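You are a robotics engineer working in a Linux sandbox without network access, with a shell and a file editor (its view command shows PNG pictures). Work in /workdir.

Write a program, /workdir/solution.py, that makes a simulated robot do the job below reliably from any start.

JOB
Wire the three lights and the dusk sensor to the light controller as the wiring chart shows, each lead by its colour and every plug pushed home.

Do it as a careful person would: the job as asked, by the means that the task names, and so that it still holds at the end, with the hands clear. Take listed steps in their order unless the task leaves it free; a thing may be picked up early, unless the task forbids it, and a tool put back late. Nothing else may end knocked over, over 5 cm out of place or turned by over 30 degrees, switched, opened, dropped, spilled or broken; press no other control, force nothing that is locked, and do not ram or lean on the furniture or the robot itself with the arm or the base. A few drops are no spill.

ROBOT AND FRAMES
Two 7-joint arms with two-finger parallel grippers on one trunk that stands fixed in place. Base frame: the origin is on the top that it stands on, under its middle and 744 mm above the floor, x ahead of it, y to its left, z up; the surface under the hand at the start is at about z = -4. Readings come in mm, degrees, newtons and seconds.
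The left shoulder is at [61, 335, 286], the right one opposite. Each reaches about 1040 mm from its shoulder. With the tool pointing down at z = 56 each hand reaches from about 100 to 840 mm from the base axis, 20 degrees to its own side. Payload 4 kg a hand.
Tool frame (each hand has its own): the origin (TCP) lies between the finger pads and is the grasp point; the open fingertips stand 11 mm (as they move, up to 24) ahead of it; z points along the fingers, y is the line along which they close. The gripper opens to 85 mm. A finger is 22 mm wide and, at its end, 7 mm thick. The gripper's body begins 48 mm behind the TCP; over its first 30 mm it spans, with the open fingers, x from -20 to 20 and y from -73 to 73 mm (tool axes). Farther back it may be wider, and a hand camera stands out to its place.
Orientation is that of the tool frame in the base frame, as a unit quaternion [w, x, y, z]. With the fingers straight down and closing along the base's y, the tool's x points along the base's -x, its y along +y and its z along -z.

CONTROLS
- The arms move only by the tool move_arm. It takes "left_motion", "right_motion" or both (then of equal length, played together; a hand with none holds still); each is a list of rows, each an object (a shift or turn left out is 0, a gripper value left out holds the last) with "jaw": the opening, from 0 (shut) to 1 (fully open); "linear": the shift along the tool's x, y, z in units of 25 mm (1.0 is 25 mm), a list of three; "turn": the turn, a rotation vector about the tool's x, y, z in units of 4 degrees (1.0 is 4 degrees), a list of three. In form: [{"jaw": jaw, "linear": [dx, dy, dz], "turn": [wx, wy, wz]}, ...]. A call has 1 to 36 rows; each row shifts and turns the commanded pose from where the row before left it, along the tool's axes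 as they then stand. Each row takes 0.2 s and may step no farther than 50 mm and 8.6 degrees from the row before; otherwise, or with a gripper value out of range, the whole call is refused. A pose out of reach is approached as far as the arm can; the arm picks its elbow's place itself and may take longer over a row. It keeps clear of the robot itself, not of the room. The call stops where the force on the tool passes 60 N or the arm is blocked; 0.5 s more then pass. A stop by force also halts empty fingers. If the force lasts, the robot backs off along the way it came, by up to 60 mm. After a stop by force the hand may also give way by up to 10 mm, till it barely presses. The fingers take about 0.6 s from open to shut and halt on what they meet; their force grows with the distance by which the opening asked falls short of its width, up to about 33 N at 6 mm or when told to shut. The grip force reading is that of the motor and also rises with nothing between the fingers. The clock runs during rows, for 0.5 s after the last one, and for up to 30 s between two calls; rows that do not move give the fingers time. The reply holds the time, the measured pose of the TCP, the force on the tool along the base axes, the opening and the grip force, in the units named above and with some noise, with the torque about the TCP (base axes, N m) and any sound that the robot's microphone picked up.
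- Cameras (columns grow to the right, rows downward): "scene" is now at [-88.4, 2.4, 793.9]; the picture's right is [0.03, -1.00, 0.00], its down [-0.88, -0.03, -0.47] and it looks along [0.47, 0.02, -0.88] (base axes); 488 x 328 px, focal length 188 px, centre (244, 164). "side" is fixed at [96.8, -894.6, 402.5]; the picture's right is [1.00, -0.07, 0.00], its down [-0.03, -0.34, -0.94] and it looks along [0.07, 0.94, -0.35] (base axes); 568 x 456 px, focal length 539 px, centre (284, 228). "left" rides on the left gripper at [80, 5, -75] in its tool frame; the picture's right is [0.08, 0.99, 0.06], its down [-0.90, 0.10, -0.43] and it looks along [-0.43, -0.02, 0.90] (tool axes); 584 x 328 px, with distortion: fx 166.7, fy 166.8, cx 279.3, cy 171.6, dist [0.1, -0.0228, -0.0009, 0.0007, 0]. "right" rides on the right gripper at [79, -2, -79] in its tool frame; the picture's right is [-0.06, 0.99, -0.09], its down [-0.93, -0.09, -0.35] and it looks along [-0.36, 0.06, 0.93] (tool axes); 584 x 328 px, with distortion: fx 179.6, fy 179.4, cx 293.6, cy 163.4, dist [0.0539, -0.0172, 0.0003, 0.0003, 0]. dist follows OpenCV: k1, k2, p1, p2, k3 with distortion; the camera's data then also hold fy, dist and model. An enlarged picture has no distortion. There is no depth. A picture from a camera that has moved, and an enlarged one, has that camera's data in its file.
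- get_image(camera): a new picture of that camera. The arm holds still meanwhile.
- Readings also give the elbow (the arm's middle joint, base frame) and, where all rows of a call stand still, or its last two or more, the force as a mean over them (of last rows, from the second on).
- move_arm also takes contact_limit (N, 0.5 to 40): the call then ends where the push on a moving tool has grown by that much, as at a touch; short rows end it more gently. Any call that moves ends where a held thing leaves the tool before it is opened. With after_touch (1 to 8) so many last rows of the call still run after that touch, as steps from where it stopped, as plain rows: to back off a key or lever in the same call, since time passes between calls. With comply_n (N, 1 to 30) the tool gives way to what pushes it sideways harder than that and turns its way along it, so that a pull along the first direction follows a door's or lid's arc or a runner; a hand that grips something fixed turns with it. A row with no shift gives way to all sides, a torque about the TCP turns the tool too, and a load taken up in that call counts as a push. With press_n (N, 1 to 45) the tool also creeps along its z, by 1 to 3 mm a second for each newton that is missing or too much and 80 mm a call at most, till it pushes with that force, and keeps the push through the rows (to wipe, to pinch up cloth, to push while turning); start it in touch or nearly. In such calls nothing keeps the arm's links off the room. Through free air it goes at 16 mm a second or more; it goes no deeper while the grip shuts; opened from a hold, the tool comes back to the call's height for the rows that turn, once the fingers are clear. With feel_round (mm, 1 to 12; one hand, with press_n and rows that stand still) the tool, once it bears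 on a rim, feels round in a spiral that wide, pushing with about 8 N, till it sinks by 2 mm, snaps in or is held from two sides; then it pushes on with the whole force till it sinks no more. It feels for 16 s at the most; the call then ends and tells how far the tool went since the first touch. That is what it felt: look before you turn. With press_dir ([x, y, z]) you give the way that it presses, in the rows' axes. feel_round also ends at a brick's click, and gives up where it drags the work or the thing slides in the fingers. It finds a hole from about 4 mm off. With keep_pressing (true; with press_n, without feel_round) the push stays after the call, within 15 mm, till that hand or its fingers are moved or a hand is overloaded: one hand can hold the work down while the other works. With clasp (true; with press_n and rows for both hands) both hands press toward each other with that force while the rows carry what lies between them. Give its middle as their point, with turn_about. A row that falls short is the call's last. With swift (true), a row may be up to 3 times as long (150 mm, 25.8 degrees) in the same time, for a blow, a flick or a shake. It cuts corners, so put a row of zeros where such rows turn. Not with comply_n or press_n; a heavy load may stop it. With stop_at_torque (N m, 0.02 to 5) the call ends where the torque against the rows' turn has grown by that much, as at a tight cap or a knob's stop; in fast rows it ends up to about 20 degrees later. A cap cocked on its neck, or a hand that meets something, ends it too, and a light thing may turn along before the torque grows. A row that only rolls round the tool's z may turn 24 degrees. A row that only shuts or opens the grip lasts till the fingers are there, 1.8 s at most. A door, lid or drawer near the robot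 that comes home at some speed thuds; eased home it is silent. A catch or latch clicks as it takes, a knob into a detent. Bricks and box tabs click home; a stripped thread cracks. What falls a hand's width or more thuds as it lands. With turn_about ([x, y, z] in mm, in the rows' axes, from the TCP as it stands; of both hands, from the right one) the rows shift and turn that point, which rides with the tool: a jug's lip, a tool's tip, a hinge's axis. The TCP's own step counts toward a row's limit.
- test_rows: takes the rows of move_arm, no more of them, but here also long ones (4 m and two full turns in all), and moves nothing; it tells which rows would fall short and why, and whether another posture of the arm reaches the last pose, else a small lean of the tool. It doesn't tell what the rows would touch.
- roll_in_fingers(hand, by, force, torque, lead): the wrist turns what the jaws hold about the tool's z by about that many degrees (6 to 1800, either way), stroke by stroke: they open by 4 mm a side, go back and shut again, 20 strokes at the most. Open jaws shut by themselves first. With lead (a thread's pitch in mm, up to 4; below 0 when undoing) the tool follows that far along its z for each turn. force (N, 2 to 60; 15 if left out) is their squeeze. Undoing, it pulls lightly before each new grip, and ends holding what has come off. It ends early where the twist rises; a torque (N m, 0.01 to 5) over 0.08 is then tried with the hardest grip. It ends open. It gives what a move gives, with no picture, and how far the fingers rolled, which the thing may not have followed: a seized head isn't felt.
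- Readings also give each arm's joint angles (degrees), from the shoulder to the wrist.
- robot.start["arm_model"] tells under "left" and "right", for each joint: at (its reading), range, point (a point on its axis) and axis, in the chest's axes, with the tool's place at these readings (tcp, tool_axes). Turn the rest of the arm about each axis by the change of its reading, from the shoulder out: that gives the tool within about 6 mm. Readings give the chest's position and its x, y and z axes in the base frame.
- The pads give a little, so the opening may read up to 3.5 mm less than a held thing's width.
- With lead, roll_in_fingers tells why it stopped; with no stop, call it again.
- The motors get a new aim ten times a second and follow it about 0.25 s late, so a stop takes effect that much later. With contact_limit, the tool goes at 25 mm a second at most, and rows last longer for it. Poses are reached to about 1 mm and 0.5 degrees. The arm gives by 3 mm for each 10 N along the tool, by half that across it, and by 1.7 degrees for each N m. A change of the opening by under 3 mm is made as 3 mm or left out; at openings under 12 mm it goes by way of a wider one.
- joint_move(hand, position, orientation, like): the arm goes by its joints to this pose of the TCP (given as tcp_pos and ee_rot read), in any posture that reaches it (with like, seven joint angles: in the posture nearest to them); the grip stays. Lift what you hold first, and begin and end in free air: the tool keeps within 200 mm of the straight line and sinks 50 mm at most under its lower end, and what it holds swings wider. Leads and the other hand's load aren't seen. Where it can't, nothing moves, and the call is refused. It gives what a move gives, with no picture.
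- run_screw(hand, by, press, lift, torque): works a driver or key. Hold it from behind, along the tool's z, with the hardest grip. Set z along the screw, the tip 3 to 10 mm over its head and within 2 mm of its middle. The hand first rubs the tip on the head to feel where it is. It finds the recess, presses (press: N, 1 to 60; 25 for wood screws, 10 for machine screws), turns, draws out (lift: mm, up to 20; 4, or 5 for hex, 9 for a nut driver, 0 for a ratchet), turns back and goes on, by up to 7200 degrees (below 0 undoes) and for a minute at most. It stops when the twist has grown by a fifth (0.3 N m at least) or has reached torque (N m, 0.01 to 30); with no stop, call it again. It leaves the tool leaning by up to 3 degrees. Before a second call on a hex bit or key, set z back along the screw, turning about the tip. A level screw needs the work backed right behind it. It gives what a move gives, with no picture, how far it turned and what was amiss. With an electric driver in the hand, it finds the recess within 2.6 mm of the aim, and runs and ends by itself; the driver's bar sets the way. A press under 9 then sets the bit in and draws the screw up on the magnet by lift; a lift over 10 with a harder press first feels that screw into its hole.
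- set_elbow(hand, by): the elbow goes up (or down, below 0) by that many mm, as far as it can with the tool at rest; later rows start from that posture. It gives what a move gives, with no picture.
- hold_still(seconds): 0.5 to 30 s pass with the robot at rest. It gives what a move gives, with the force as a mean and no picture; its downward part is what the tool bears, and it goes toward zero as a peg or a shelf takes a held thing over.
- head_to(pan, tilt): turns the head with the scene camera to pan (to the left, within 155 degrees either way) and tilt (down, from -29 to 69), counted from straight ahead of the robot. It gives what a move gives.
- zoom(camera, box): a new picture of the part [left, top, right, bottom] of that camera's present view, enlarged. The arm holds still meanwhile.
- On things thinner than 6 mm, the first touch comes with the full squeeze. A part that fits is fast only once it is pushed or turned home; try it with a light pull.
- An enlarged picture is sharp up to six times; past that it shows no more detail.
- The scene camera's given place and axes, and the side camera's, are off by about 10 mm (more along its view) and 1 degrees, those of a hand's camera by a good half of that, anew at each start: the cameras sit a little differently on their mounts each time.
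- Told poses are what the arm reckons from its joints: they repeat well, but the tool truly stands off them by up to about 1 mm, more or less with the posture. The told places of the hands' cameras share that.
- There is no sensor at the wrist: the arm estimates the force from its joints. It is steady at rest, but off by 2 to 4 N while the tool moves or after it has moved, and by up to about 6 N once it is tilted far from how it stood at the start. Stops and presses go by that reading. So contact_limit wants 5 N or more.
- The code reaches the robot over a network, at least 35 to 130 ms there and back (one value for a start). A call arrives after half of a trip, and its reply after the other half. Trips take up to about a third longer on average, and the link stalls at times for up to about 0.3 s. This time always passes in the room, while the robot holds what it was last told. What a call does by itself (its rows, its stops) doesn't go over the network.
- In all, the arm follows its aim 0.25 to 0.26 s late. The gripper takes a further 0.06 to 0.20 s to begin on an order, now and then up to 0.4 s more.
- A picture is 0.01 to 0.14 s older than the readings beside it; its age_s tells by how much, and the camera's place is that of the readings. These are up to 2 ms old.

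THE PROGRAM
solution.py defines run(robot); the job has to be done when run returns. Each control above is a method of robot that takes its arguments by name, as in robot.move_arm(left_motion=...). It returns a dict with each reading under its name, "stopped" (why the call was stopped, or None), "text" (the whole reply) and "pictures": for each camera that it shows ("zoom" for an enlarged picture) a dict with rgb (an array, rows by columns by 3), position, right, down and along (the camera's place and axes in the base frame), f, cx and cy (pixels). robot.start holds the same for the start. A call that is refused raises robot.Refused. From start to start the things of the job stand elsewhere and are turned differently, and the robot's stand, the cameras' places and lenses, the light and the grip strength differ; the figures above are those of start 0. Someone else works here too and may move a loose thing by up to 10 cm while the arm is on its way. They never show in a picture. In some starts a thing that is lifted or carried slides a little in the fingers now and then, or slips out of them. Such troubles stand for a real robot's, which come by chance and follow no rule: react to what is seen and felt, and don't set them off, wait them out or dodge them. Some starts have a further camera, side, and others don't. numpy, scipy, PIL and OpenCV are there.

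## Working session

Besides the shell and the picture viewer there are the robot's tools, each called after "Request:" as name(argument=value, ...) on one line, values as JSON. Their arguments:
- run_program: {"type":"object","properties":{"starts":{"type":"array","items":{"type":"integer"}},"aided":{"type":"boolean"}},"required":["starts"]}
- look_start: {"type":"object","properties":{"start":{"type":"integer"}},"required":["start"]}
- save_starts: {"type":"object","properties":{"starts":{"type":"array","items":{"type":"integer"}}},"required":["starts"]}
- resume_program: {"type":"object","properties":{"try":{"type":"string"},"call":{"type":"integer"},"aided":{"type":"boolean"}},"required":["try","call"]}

Start 0 reads:
time: 0.0
left_tcp_pos: [445.6, 111.8, 283.1]
left_ee_rot: [0.0, 0.0, 1.0, 0.0]
left_contact_force: [0.0, 0.0, 0.0]
left_torque: [0.0, 0.0, 0.0]
left_finger_gap: 85.2
left_grip_force: 0.0
left_joint angles: [6.4, 23.3, -33.8, 85.9, 13.2, 74.8, 138.5]
left_elbow: [223.0, 318.0, 673.9]
right_tcp_pos: [364.7, -280.0, 351.4]
right_ee_rot: [0.0, 0.0, 1.0, 0.0]
right_contact_force: [0.0, 0.0, 0.0]
right_torque: [0.0, 0.0, 0.0]
right_finger_gap: 85.2
right_grip_force: 0.1
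right_joint angles: [115.1, -30.8, 69.6, 100.2, 28.7, 91.4, 132.3]
right_elbow: [157.9, -517.0, 649.9]
chest position: [-0.2, -0.0, 286.0]
chest axes: [[1.0, 0.0, 0.0], [0.0, 1.0, 0.0], [0.0, 0.0, 1.0]]
head pan, tilt: [2.0, 61.9]
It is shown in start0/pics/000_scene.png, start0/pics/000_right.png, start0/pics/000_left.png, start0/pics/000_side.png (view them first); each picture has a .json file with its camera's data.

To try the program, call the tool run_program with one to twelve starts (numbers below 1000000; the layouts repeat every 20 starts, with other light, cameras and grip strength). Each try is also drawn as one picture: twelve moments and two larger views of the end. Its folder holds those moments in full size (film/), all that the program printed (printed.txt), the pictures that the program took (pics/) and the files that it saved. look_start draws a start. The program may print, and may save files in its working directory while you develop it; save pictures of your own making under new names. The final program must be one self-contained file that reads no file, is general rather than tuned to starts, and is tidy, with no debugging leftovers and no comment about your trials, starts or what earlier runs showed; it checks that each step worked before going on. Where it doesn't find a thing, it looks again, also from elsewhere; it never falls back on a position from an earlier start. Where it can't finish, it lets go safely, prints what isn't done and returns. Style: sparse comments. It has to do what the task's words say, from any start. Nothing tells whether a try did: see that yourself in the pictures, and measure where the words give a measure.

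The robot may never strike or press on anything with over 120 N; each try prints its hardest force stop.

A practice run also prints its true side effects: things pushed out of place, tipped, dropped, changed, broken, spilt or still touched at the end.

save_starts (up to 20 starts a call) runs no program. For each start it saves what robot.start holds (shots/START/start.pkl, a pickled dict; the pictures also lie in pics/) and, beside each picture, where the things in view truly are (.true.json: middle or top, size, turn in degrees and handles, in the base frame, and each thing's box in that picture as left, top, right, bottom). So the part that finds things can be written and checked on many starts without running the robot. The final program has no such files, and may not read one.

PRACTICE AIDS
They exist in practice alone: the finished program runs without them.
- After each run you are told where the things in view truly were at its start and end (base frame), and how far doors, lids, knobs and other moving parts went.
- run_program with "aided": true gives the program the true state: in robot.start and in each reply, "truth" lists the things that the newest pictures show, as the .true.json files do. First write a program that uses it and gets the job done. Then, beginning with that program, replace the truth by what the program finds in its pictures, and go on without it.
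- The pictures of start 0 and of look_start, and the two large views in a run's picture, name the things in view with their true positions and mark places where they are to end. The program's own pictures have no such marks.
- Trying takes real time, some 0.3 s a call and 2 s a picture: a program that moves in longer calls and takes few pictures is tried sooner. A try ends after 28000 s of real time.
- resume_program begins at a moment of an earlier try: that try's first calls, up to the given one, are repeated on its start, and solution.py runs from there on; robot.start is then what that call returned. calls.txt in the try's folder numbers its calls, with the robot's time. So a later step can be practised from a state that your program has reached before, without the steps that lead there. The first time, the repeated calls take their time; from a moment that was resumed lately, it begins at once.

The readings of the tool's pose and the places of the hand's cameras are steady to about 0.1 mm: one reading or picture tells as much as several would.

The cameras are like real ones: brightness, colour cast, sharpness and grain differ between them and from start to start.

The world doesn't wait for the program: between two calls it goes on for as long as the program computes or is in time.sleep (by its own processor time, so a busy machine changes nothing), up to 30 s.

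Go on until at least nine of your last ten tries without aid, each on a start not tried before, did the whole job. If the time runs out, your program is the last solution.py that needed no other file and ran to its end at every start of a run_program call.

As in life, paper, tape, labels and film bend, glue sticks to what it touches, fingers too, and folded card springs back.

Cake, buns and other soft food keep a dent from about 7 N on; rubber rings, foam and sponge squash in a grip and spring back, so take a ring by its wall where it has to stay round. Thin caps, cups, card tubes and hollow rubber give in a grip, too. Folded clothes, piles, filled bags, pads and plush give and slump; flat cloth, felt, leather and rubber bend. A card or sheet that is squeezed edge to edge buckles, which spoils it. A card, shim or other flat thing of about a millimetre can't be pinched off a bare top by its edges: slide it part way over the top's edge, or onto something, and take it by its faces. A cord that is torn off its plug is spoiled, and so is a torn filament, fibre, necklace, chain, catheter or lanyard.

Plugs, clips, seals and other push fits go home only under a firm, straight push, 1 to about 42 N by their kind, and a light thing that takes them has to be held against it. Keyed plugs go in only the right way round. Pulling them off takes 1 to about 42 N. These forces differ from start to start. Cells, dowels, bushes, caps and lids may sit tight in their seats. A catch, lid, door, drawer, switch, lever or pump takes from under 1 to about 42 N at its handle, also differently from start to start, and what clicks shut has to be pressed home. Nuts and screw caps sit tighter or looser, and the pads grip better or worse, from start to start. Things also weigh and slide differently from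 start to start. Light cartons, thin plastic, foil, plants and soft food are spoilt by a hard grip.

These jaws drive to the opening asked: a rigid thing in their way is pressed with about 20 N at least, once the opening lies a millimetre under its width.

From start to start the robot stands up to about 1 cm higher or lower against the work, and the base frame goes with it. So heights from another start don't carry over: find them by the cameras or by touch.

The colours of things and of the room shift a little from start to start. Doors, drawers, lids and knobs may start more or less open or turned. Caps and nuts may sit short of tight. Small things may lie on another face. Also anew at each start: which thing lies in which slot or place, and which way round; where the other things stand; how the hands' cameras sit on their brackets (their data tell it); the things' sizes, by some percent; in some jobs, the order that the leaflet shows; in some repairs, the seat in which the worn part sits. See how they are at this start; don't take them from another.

```bash
cd /workdir; ls -laR . | head -50; for f in start0/pics/*.json; do echo $f; cat $f; echo; done; nproc; free -g; python3 -c "import cv2, scipy, numpy; print(cv2.__version__, scipy.__version__, numpy.__version__)"
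```

```text
.:
total 16
drwxr-xr-x  4 agent agent 4096 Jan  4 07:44 .
drwxr-xr-x 22 root  root  4096 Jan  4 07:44 ..
drwxr-xr-x  2 agent agent 4096 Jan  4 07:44 pics
drwxr-xr-x  3 agent agent 4096 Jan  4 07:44 start0

./pics:
total 8
drwxr-xr-x 2 agent agent 4096 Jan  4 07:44 .
drwxr-xr-x 4 agent agent 4096 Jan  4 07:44 ..

./start0:
total 12
drwxr-xr-x 3 agent agent 4096 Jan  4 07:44 .
drwxr-xr-x 4 agent agent 4096 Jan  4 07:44 ..
drwxr-xr-x 2 agent agent 4096 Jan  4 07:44 pics

./start0/pics:
total 1204
drwxr-xr-x 2 agent agent   4096 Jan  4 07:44 .
drwxr-xr-x 3 agent agent   4096 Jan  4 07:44 ..
-rw-r--r-- 1 agent agent    272 Jan  1  1970 000_left.json
-rw-r--r-- 1 agent agent 258079 Jan  1  1970 000_left.png
-rw-r--r-- 1 agent agent    272 Jan  1  1970 000_right.json
-rw-r--r-- 1 agent agent 266783 Jan  1  1970 000_right.png
-rw-r--r-- 1 agent agent    191 Jan  1  1970 000_scene.json
-rw-r--r-- 1 agent agent 268743 Jan  1  1970 000_scene.png
-rw-r--r-- 1 agent agent    194 Jan  1  1970 000_side.json
-rw-r--r-- 1 agent agent 403938 Jan  1  1970 000_side.png
start0/pics/000_left.json
{"position": [365.6, 115.7, 359.3], "right": [-0.0793, 0.9949, -0.0621], "down": [0.899, 0.0982, 0.4267], "along": [0.4307, -0.0221, -0.9022], "f": 166.7, "cx": 279.3, "cy": 171.6, "fy": 166.8, "dist": [0.1, -0.0228, -0.0009, 0.0007, 0], "model": "radial", "age_s": 0.107}
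start0/pics/000_right.json
{"position": [284.6, -282.5, 430.8], "right": [0.058, 0.9941, 0.0917], "down": [0.9313, -0.087, 0.3539], "along": [0.3598, 0.0649, -0.9308], "f": 179.6, "cx": 293.6, "cy": 163.4, "fy": 179.4, "dist": [0.0539, -0.0172, 0.0003, 0.0003, 0], "model": "radial", "age_s": 0.126}
start0/pics/000_scene.json
{"position": [-88.4, 2.4, 793.9], "right": [0.0346, -0.9994, 0.0], "down": [-0.8815, -0.0306, -0.4713], "along": [0.471, 0.0163, -0.882], "f": 188.5, "cx": 244.0, "cy": 164.0, "age_s": 0.118}
start0/pics/000_side.json
{"position": [96.8, -894.6, 402.5], "right": [0.9973, -0.0729, 0.0], "down": [-0.0251, -0.3443, -0.9385], "along": [0.0684, 0.936, -0.3452], "f": 539.4, "cx": 284.0, "cy": 228.0, "age_s": 0.115}
2
               total        used        free      shared  buff/cache   available
Mem:               3           0           3           0           0           3
Swap:              0           0           0
4.12.0 1.16.1 2.3.5
```

View /workdir/start0/pics/000_scene.png

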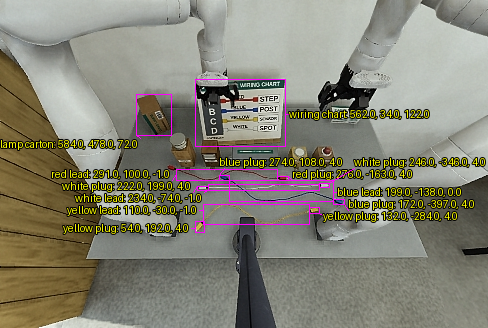

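View /workdir/start0/pics/000_right.png

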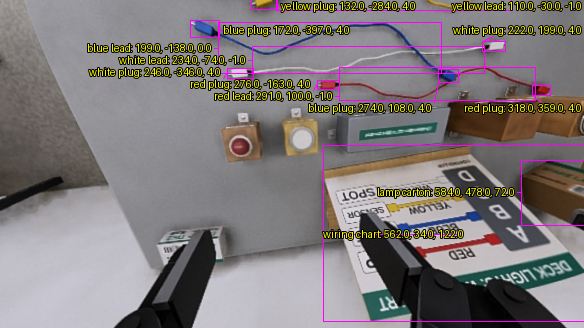

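View /workdir/start0/pics/000_left.png

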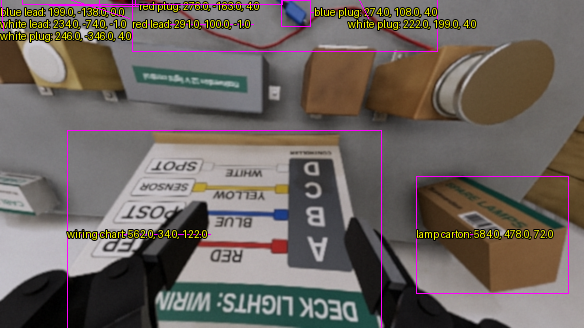

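View /workdir/start0/pics/000_side.png

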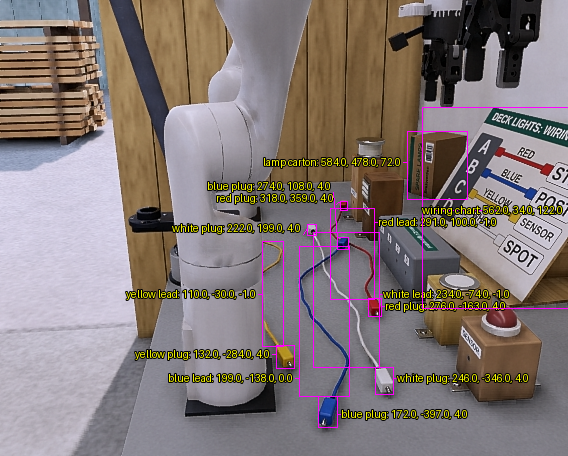

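Request:
save_starts(starts=[0,1,2,3,4,5,6,7,8,9,10,11,12,13,14,15,16,17,18,19])

```text
shots/0: start.pkl, pics/000_scene.true.json, pics/000_right.true.json, pics/000_left.true.json, pics/000_side.true.json
shots/1: start.pkl, pics/000_scene.true.json, pics/000_right.true.json, pics/000_left.true.json, pics/000_side.true.json
shots/2: start.pkl, pics/000_scene.true.json, pics/000_right.true.json, pics/000_left.true.json, pics/000_side.true.json
shots/3: start.pkl, pics/000_scene.true.json, pics/000_right.true.json, pics/000_left.true.json, pics/000_side.true.json
shots/4: start.pkl, pics/000_scene.true.json, pics/000_right.true.json, pics/000_left.true.json, pics/000_side.true.json
shots/5: start.pkl, pics/000_scene.true.json, pics/000_right.true.json, pics/000_left.true.json, pics/000_side.true.json
shots/6: start.pkl, pics/000_scene.true.json, pics/000_right.true.json, pics/000_left.true.json, pics/000_side.true.json
shots/7: start.pkl, pics/000_scene.true.json, pics/000_right.true.json, pics/000_left.true.json, pics/000_side.true.json
shots/8: start.pkl, pics/000_scene.true.json, pics/000_right.true.json, pics/000_left.true.json, pics/000_side.true.json
shots/9: start.pkl, pics/000_scene.true.json, pics/000_right.true.json, pics/000_left.true.json, pics/000_side.true.json
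shots/10: start.pkl, pics/000_scene.true.json, pics/000_right.true.json, pics/000_left.true.json, pics/000_side.true.json
shots/11: start.pkl, pics/000_scene.true.json, pics/000_right.true.json, pics/000_left.true.json, pics/000_side.true.json
shots/12: start.pkl, pics/000_scene.true.json, pics/000_right.true.json, pics/000_left.true.json, pics/000_side.true.json
shots/13: start.pkl, pics/000_scene.true.json, pics/000_right.true.json, pics/000_left.true.json, pics/000_side.true.json
shots/14: start.pkl, pics/000_scene.true.json, pics/000_right.true.json, pics/000_left.true.json, pics/000_side.true.json
shots/15: start.pkl, pics/000_scene.true.json, pics/000_right.true.json, pics/000_left.true.json, pics/000_side.true.json
shots/16: start.pkl, pics/000_scene.true.json, pics/000_right.true.json, pics/000_left.true.json, pics/000_side.true.json
shots/17: start.pkl, pics/000_scene.true.json, pics/000_right.true.json, pics/000_left.true.json, pics/000_side.true.json
shots/18: start.pkl, pics/000_scene.true.json, pics/000_right.true.json, pics/000_left.true.json, pics/000_side.true.json
shots/19: start.pkl, pics/000_scene.true.json, pics/000_right.true.json, pics/000_left.true.json, pics/000_side.true.json
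```

```bash
cd /workdir; ls -la shots/0 shots/0/pics; for f in shots/0/pics/*.true.json; do echo $f; cat $f; echo; done; python3 -c "
import pickle
s=pickle.load(open('shots/0/start.pkl','rb'))
for k,v in s.items():
    if k!='pictures': print(k,':',v)
for k,v in s['pictures'].items():
    print(k,{a:(b if a!='rgb' else b.shape) for a,b in v.items()})
"; pip list 2>/dev/null; fc-list | head -30
```

```text
shots/0:
total 2368
drwxr-xr-x  3 agent agent    4096 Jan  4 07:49 .
drwxr-xr-x 22 agent agent    4096 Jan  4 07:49 ..
drwxr-xr-x  2 agent agent    4096 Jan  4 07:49 pics
-rw-r--r--  1 agent agent 2411823 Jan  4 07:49 start.pkl

shots/0/pics:
total 1196
drwxr-xr-x 2 agent agent   4096 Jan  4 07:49 .
drwxr-xr-x 3 agent agent   4096 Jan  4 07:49 ..
-rw-r--r-- 1 agent agent    272 Jan  1  1970 000_left.json
-rw-r--r-- 1 agent agent 256213 Jan  1  1970 000_left.png
-rw-r--r-- 1 agent agent   2326 Jan  1  1970 000_left.true.json
-rw-r--r-- 1 agent agent    272 Jan  1  1970 000_right.json
-rw-r--r-- 1 agent agent 259075 Jan  1  1970 000_right.png
-rw-r--r-- 1 agent agent   2436 Jan  1  1970 000_right.true.json
-rw-r--r-- 1 agent agent    191 Jan  1  1970 000_scene.json
-rw-r--r-- 1 agent agent 261260 Jan  1  1970 000_scene.png
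-rw-r--r-- 1 agent agent   2455 Jan  1  1970 000_scene.true.json
-rw-r--r-- 1 agent agent    194 Jan  1  1970 000_side.json
-rw-r--r-- 1 agent agent 400963 Jan  1  1970 000_side.png
-rw-r--r-- 1 agent agent   2457 Jan  1  1970 000_side.true.json
shots/0/pics/000_left.true.json
{"time_s": 0.0, "things": [{"name": "red lead", "centre": [291.0, 100.0, -1.0], "corners": [[276.0, -140.0, 4.0], [311.0, 337.0, 4.0], [311.0, 337.0, 4.0], [276.0, -140.0, 4.0]], "top_z": 4.0, "box": [132, -5, 437, 51]}, {"name": "red plug", "centre": [318.0, 359.0, 4.0], "size": [15.0, 15.0, 49.0], "yaw": -97.0, "tilt": 90, "foot_top_z": [-4.0, 11.0]}, {"name": "red plug", "centre": [276.0, -163.0, 4.0], "size": [15.0, 15.0, 49.0], "yaw": -86.0, "tilt": 90, "foot_top_z": [-4.0, 11.0], "box": [99, -14, 135, 6]}, {"name": "blue lead", "centre": [199.0, -138.0, 0.0], "corners": [[264.0, 88.0, 4.0], [264.0, 88.0, 4.0], [180.0, -376.0, 4.0], [180.0, -376.0, 4.0]], "top_z": 5.0, "box": [22, -68, 282, 4]}, {"name": "blue plug", "centre": [274.0, 108.0, 4.0], "size": [15.0, 15.0, 49.0], "yaw": -116.0, "tilt": 89, "foot_top_z": [-4.0, 12.0], "box": [281, 0, 310, 26]}, {"name": "blue plug", "centre": [172.0, -397.0, 4.0], "size": [15.0, 15.0, 49.0], "yaw": -137.0, "tilt": 90, "foot_top_z": [-4.0, 11.0]}, {"name": "yellow lead", "centre": [110.0, -30.0, -1.0], "corners": [[125.0, 138.0, -2.0], [73.0, 179.0, 4.0], [126.0, -263.0, 4.0], [126.0, -263.0, 4.0]], "top_z": 4.0}, {"name": "yellow plug", "centre": [54.0, 192.0, 4.0], "size": [15.0, 15.0, 49.0], "yaw": -62.0, "tilt": 90, "foot_top_z": [-4.0, 11.0]}, {"name": "yellow plug", "centre": [132.0, -284.0, 4.0], "size": [15.0, 15.0, 49.0], "yaw": -94.0, "tilt": 90, "foot_top_z": [-4.0, 11.0]}, {"name": "white lead", "centre": [234.0, -74.0, -1.0], "corners":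 [[245.0, -323.0, 4.0], [223.0, 176.0, 4.0], [223.0, 176.0, 4.0], [245.0, -323.0, 4.0]], "top_z": 4.0, "box": [9, -47, 350, -20]}, {"name": "white plug", "centre": [222.0, 199.0, 4.0], "size": [15.0, 15.0, 49.0], "yaw": -82.0, "tilt": 90, "foot_top_z": [-4.0, 11.0], "box": [348, -46, 388, -24]}, {"name": "white plug", "centre": [246.0, -346.0, 4.0], "size": [15.0, 15.0, 49.0], "yaw": -80.0, "tilt": 90, "foot_top_z": [-4.0, 11.0], "box": [-10, -43, 17, -18]}, {"name": "wiring chart", "centre": [562.0, 34.0, 122.0], "size": [393.0, 197.0, 252.0], "yaw": -85.0, "tilt": 0, "foot_top_z": [-4.0, 248.0], "box": [67, 130, 381, 341]}, {"name": "lamp carton", "centre": [584.0, 478.0, 72.0], "size": [151.0, 117.0, 85.0], "yaw": 26.0, "tilt": 90, "foot_top_z": [-4.0, 147.0], "box": [416, 176, 568, 293]}]}
shots/0/pics/000_right.true.json
{"time_s": 0.0, "things": [{"name": "red lead", "centre": [291.0, 100.0, -1.0], "corners": [[276.0, -140.0, 4.0], [311.0, 337.0, 4.0], [311.0, 337.0, 4.0], [276.0, -140.0, 4.0]], "top_z": 4.0, "box": [339, 67, 535, 100]}, {"name": "red plug", "centre": [318.0, 359.0, 4.0], "size": [15.0, 15.0, 49.0], "yaw": -97.0, "tilt": 90, "foot_top_z": [-4.0, 11.0], "box": [532, 85, 550, 95]}, {"name": "red plug", "centre": [276.0, -163.0, 4.0], "size": [15.0, 15.0, 49.0], "yaw": -86.0, "tilt": 90, "foot_top_z": [-4.0, 11.0], "box": [317, 80, 339, 89]}, {"name": "blue lead", "centre": [199.0, -138.0, 0.0], "corners": [[264.0, 88.0, 4.0], [264.0, 88.0, 4.0], [180.0, -376.0, 4.0], [180.0, -376.0, 4.0]], "top_z": 5.0, "box": [218, 22, 441, 73]}, {"name": "blue plug", "centre": [274.0, 108.0, 4.0], "size": [15.0, 15.0, 49.0], "yaw": -116.0, "tilt": 89, "foot_top_z": [-4.0, 12.0], "box": [438, 69, 458, 82]}, {"name": "blue plug", "centre": [172.0, -397.0, 4.0], "size":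 [15.0, 15.0, 49.0], "yaw": -137.0, "tilt": 90, "foot_top_z": [-4.0, 11.0], "box": [190, 20, 219, 37]}, {"name": "yellow lead", "centre": [110.0, -30.0, -1.0], "corners": [[125.0, 138.0, -2.0], [73.0, 179.0, 4.0], [126.0, -263.0, 4.0], [126.0, -263.0, 4.0]], "top_z": 4.0, "box": [276, -45, 511, 10]}, {"name": "yellow plug", "centre": [54.0, 192.0, 4.0], "size": [15.0, 15.0, 49.0], "yaw": -62.0, "tilt": 90, "foot_top_z": [-4.0, 11.0]}, {"name": "yellow plug", "centre": [132.0, -284.0, 4.0], "size": [15.0, 15.0, 49.0], "yaw": -94.0, "tilt": 90, "foot_top_z": [-4.0, 11.0], "box": [251, -9, 277, 9]}, {"name": "white lead", "centre": [234.0, -74.0, -1.0], "corners": [[245.0, -323.0, 4.0], [223.0, 176.0, 4.0], [223.0, 176.0, 4.0], [245.0, -323.0, 4.0]], "top_z": 4.0, "box": [252, 46, 484, 73]}, {"name": "white plug", "centre": [222.0, 199.0, 4.0], "size": [15.0, 15.0, 49.0], "yaw": -82.0, "tilt": 90, "foot_top_z": [-4.0, 11.0], "box": [482, 41, 505, 51]}, {"name": "white plug", "centre": [246.0, -346.0, 4.0], "size": [15.0, 15.0, 49.0], "yaw": -80.0, "tilt": 90, "foot_top_z": [-4.0, 11.0], "box": [227, 68, 253, 78]}, {"name": "wiring chart", "centre": [562.0, 34.0, 122.0], "size": [393.0, 197.0, 252.0], "yaw": -85.0, "tilt": 0, "foot_top_z": [-4.0, 248.0], "box": [323, 145, 590, 321]}, {"name": "lamp carton", "centre": [584.0, 478.0, 72.0], "size": [151.0, 117.0, 85.0], "yaw": 26.0, "tilt": 90, "foot_top_z": [-4.0, 147.0], "box": [521, 160, 624, 225]}]}
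shots/0/pics/000_scene.true.json
{"time_s": 0.0, "things": [{"name": "red lead", "centre": [291.0, 100.0, -1.0], "corners": [[276.0, -140.0, 4.0], [311.0, 337.0, 4.0], [311.0, 337.0, 4.0], [276.0, -140.0, 4.0]], "top_z": 4.0, "box": [176, 169, 277, 180]}, {"name": "red plug", "centre": [318.0, 359.0, 4.0], "size": [15.0, 15.0, 49.0], "yaw": -97.0, "tilt": 90, "foot_top_z": [-4.0, 11.0]}, {"name": "red plug", "centre": [276.0, -163.0, 4.0], "size": [15.0, 15.0, 49.0], "yaw": -86.0, "tilt": 90, "foot_top_z": [-4.0, 11.0], "box": [277, 176, 288, 180]}, {"name": "blue lead", "centre": [199.0, -138.0, 0.0], "corners": [[264.0, 88.0, 4.0], [264.0, 88.0, 4.0], [180.0, -376.0, 4.0], [180.0, -376.0, 4.0]], "top_z": 5.0, "box": [229, 180, 333, 201]}, {"name": "blue plug", "centre": [274.0, 108.0, 4.0], "size": [15.0, 15.0, 49.0], "yaw": -116.0, "tilt": 89, "foot_top_z": [-4.0, 12.0], "box": [219, 175, 229, 180]}, {"name": "blue plug", "centre": [172.0, -397.0, 4.0], "size": [15.0, 15.0, 49.0], "yaw": -137.0, "tilt": 90, "foot_top_z": [-4.0, 11.0], "box": [333, 199, 344, 204]}, {"name": "yellow lead", "centre": [110.0, -30.0, -1.0], "corners": [[125.0, 138.0, -2.0], [73.0, 179.0, 4.0], [126.0, -263.0, 4.0], [126.0, -263.0, 4.0]], "top_z": 4.0, "box": [203, 204, 309, 224]}, {"name": "yellow plug", "centre": [54.0, 192.0, 4.0], "size": [15.0, 15.0, 49.0], "yaw": -62.0, "tilt": 90, "foot_top_z": [-4.0, 11.0], "box": [195, 221, 204, 232]}, {"name": "yellow plug", "centre": [132.0, -284.0, 4.0], "size": [15.0, 15.0, 49.0], "yaw": -94.0, "tilt": 90, "foot_top_z": [-4.0, 11.0], "box": [309, 207, 319, 213]}, {"name": "white lead", "centre": [234.0, -74.0, -1.0], "corners": [[245.0, -323.0, 4.0], [223.0, 176.0, 4.0], [223.0, 176.0, 4.0], [245.0, -323.0, 4.0]], "top_z": 4.0, "box": [208, 184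, 319, 190]}, {"name": "white plug", "centre": [222.0, 199.0, 4.0], "size": [15.0, 15.0, 49.0], "yaw": -82.0, "tilt": 90, "foot_top_z": [-4.0, 11.0], "box": [197, 186, 208, 190]}, {"name": "white plug", "centre": [246.0, -346.0, 4.0], "size": [15.0, 15.0, 49.0], "yaw": -80.0, "tilt": 90, "foot_top_z": [-4.0, 11.0], "box": [319, 183, 329, 187]}, {"name": "wiring chart", "centre": [562.0, 34.0, 122.0], "size": [393.0, 197.0, 252.0], "yaw": -85.0, "tilt": 0, "foot_top_z": [-4.0, 248.0], "box": [195, 79, 285, 146]}, {"name": "lamp carton", "centre": [584.0, 478.0, 72.0], "size": [151.0, 117.0, 85.0], "yaw": 26.0, "tilt": 90, "foot_top_z": [-4.0, 147.0], "box": [136, 94, 171, 135]}]}
shots/0/pics/000_side.true.json
{"time_s": 0.0, "things": [{"name": "red lead", "centre": [291.0, 100.0, -1.0], "corners": [[276.0, -140.0, 4.0], [311.0, 337.0, 4.0], [311.0, 337.0, 4.0], [276.0, -140.0, 4.0]], "top_z": 4.0, "box": [330, 208, 374, 299]}, {"name": "red plug", "centre": [318.0, 359.0, 4.0], "size": [15.0, 15.0, 49.0], "yaw": -97.0, "tilt": 90, "foot_top_z": [-4.0, 11.0], "box": [340, 201, 347, 210]}, {"name": "red plug", "centre": [276.0, -163.0, 4.0], "size": [15.0, 15.0, 49.0], "yaw": -86.0, "tilt": 90, "foot_top_z": [-4.0, 11.0], "box": [368, 298, 381, 316]}, {"name": "blue lead", "centre": [199.0, -138.0, 0.0], "corners": [[264.0, 88.0, 4.0], [264.0, 88.0, 4.0], [180.0, -376.0, 4.0], [180.0, -376.0, 4.0]], "top_z": 5.0, "box": [299, 246, 349, 396]}, {"name": "blue plug", "centre": [274.0, 108.0, 4.0], "size": [15.0, 15.0, 49.0], "yaw": -116.0, "tilt": 89, "foot_top_z": [-4.0, 12.0], "box": [337, 237, 348, 249]}, {"name": "blue plug", "centre": [172.0, -397.0, 4.0], "size": [15.0, 15.0, 49.0], "yaw": -137.0, "tilt": 90, "foot_top_z": [-4.0, 11.0], "box": [318, 396, 337, 427]}, {"name":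 "yellow lead", "centre": [110.0, -30.0, -1.0], "corners": [[125.0, 138.0, -2.0], [73.0, 179.0, 4.0], [126.0, -263.0, 4.0], [126.0, -263.0, 4.0]], "top_z": 4.0, "box": [262, 241, 283, 346]}, {"name": "yellow plug", "centre": [54.0, 192.0, 4.0], "size": [15.0, 15.0, 49.0], "yaw": -62.0, "tilt": 90, "foot_top_z": [-4.0, 11.0]}, {"name": "yellow plug", "centre": [132.0, -284.0, 4.0], "size": [15.0, 15.0, 49.0], "yaw": -94.0, "tilt": 90, "foot_top_z": [-4.0, 11.0], "box": [276, 345, 294, 368]}, {"name": "white lead", "centre": [234.0, -74.0, -1.0], "corners": [[245.0, -323.0, 4.0], [223.0, 176.0, 4.0], [223.0, 176.0, 4.0], [245.0, -323.0, 4.0]], "top_z": 4.0, "box": [313, 232, 379, 367]}, {"name": "white plug", "centre": [222.0, 199.0, 4.0], "size": [15.0, 15.0, 49.0], "yaw": -82.0, "tilt": 90, "foot_top_z": [-4.0, 11.0], "box": [307, 224, 316, 235]}, {"name": "white plug", "centre": [246.0, -346.0, 4.0], "size": [15.0, 15.0, 49.0], "yaw": -80.0, "tilt": 90, "foot_top_z": [-4.0, 11.0], "box": [375, 367, 393, 394]}, {"name": "wiring chart", "centre": [562.0, 34.0, 122.0], "size": [393.0, 197.0, 252.0], "yaw": -85.0, "tilt": 0, "foot_top_z": [-4.0, 248.0], "box": [422, 107, 568, 308]}, {"name": "lamp carton", "centre": [584.0, 478.0, 72.0], "size": [151.0, 117.0, 85.0], "yaw": 26.0, "tilt": 90, "foot_top_z": [-4.0, 147.0], "box": [407, 131, 467, 199]}]}
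stopped : None
text : time: 0.0
left_tcp_pos: [445.6, 111.8, 283.1]
left_ee_rot: [0.0, 0.0, 1.0, 0.0]
left_contact_force: [0.0, 0.0, 0.0]
left_torque: [0.0, 0.0, 0.0]
left_finger_gap: 85.2
left_grip_force: 0.0
left_joint angles: [6.4, 23.3, -33.8, 85.9, 13.2, 74.8, 138.5]
left_elbow: [223.0, 318.0, 673.9]
right_tcp_pos: [364.7, -280.0, 351.4]
right_ee_rot: [0.0, 0.0, 1.0, 0.0]
right_contact_force: [0.0, 0.0, 0.0]
right_torque: [0.0, 0.0, 0.0]
right_finger_gap: 85.2
right_grip_force: 0.1
right_joint angles: [115.1, -30.8, 69.6, 100.2, 28.7, 91.4, 132.3]
right_elbow: [157.9, -517.0, 649.9]
chest position: [-0.2, -0.0, 286.0]
chest axes: [[1.0, 0.0, 0.0], [0.0, 1.0, 0.0], [0.0, 0.0, 1.0]]
head pan, tilt: [2.0, 61.9]
time : 0.0
left_tcp_pos : [445.6, 111.8, 283.1]
left_ee_rot : [0.0, 0.0, 1.0, 0.0]
left_contact_force : [0.0, 0.0, 0.0]
left_torque : [0.0, 0.0, 0.0]
left_finger_gap : 85.2
left_grip_force : 0.0
left_joint angles : [6.4, 23.3, -33.8, 85.9, 13.2, 74.8, 138.5]
left_elbow : [223.0, 318.0, 673.9]
right_tcp_pos : [364.7, -280.0, 351.4]
right_ee_rot : [0.0, 0.0, 1.0, 0.0]
right_contact_force : [0.0, 0.0, 0.0]
right_torque : [0.0, 0.0, 0.0]
right_finger_gap : 85.2
right_grip_force : 0.1
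right_joint angles : [115.1, -30.8, 69.6, 100.2, 28.7, 91.4, 132.3]
right_elbow : [157.9, -517.0, 649.9]
chest position : [-0.2, -0.0, 286.0]
chest axes : [[1.0, 0.0, 0.0], [0.0, 1.0, 0.0], [0.0, 0.0, 1.0]]
head pan, tilt : [2.0, 61.9]
arm_model : {'left': {'at': [6.44, 23.29, -33.79, 85.94, 13.16, 74.8, 138.49], 'range': [[-175.0, 175.0], [-126.0, 126.0], [-175.0, 175.0], [2.0, 145.0], [-175.0, 175.0], [-117.0, 117.0], [-175.0, 175.0]], 'point': [[60.0, 330.0, -128.3], [60.6, 335.3, 0.0], [144.0, 332.4, 193.3], [222.8, 318.1, 387.9], [369.5, 179.9, 334.6], [445.9, 112.0, 306.8], [445.7, 111.8, 139.3]], 'axis': [[0.0, 0.0, -1.0], [0.1121, 0.9937, 0.0], [0.3928, -0.0443, 0.9185], [0.6009, 0.7685, -0.2199], [0.7223, -0.6398, -0.2626], [0.663, 0.7486, -0.0003], [-0.0005, 0.0001, -1.0]], 'slides': [False, False, False, False, False, False, False], 'tcp': [445.6, 111.8, -2.7], 'tool_axes': [[-1.0, 0.0005, 0.0005], [0.0005, 1.0, 0.0001], [-0.0005, 0.0001, -1.0]]}, 'right': {'at': [115.06, -30.81, 69.64, 100.17, 28.67, 91.37, 132.31], 'range': [[-175.0, 175.0], [-126.0, 126.0], [-175.0, 175.0], [2.0, 145.0], [-175.0, 175.0], [-117.0, 117.0], [-175.0, 175.0]], 'point': [[60.0, -330.0, -128.3], [64.9, -327.7, 0.0], [116.3, -422.6, 180.7], [157.7, -516.5, 364.5], [293.8, -358.7, 372.5], [365.0, -280.3, 375.0], [364.8, -280.1, 207.5]], 'axis': [[0.0, 0.0, 1.0], [-0.9059, -0.4236, 0.0], [-0.2169, 0.4639, -0.8589], [-0.6563, 0.582, 0.4801], [-0.6729, -0.7393, -0.0237], [-0.7395, 0.6731, 0.0005], [0.0005, -0.0003, 1.0]], 'slides': [False, False, False, False, False, False, False], 'tcp': [364.7, -280.1, 65.5], 'tool_axes': [[-1.0, -0.0001, 0.0005], [-0.0001, 1.0, 0.0003], [-0.0005, 0.0003, -1.0]]}}
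scene {'position': array([-88.4,   2.4, 793.9]), 'right': array([ 0.0346, -0.9994,  0.    ]), 'down': array([-0.8815, -0.0306, -0.4713]), 'along': array([ 0.471 ,  0.0163, -0.882 ]), 'f': 188.5, 'cx': 244.0, 'cy': 164.0, 'age_s': 0.118, 'rgb': (328, 488, 3)}
right {'position': array([ 284.6, -282.5,  430.8]), 'right': array([0.058 , 0.9941, 0.0917]), 'down': array([ 0.9313, -0.087 ,  0.3539]), 'along': array([ 0.3598,  0.0649, -0.9308]), 'f': 179.6, 'cx': 293.6, 'cy': 163.4, 'fy': 179.4, 'dist': array([ 0.0539, -0.0172,  0.0003,  0.0003,  0.    ]), 'model': 'radial', 'age_s': 0.126, 'rgb': (328, 584, 3)}
left {'position': array([365.6, 115.7, 359.3]), 'right': array([-0.0793,  0.9949, -0.0621]), 'down': array([0.899 , 0.0982, 0.4267]), 'along': array([ 0.4307, -0.0221, -0.9022]), 'f': 166.7, 'cx': 279.3, 'cy': 171.6, 'fy': 166.8, 'dist': array([ 0.1   , -0.0228, -0.0009,  0.0007,  0.    ]), 'model': 'radial', 'age_s': 0.107, 'rgb': (328, 584, 3)}
side {'position': array([  96.8, -894.6,  402.5]), 'right': array([ 0.9973, -0.0729,  0.    ]), 'down': array([-0.0251, -0.3443, -0.9385]), 'along': array([ 0.0684,  0.936 , -0.3452]), 'f': 539.4, 'cx': 284.0, 'cy': 228.0, 'age_s': 0.115, 'rgb': (456, 568, 3)}bash: fc-list: command not found
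```

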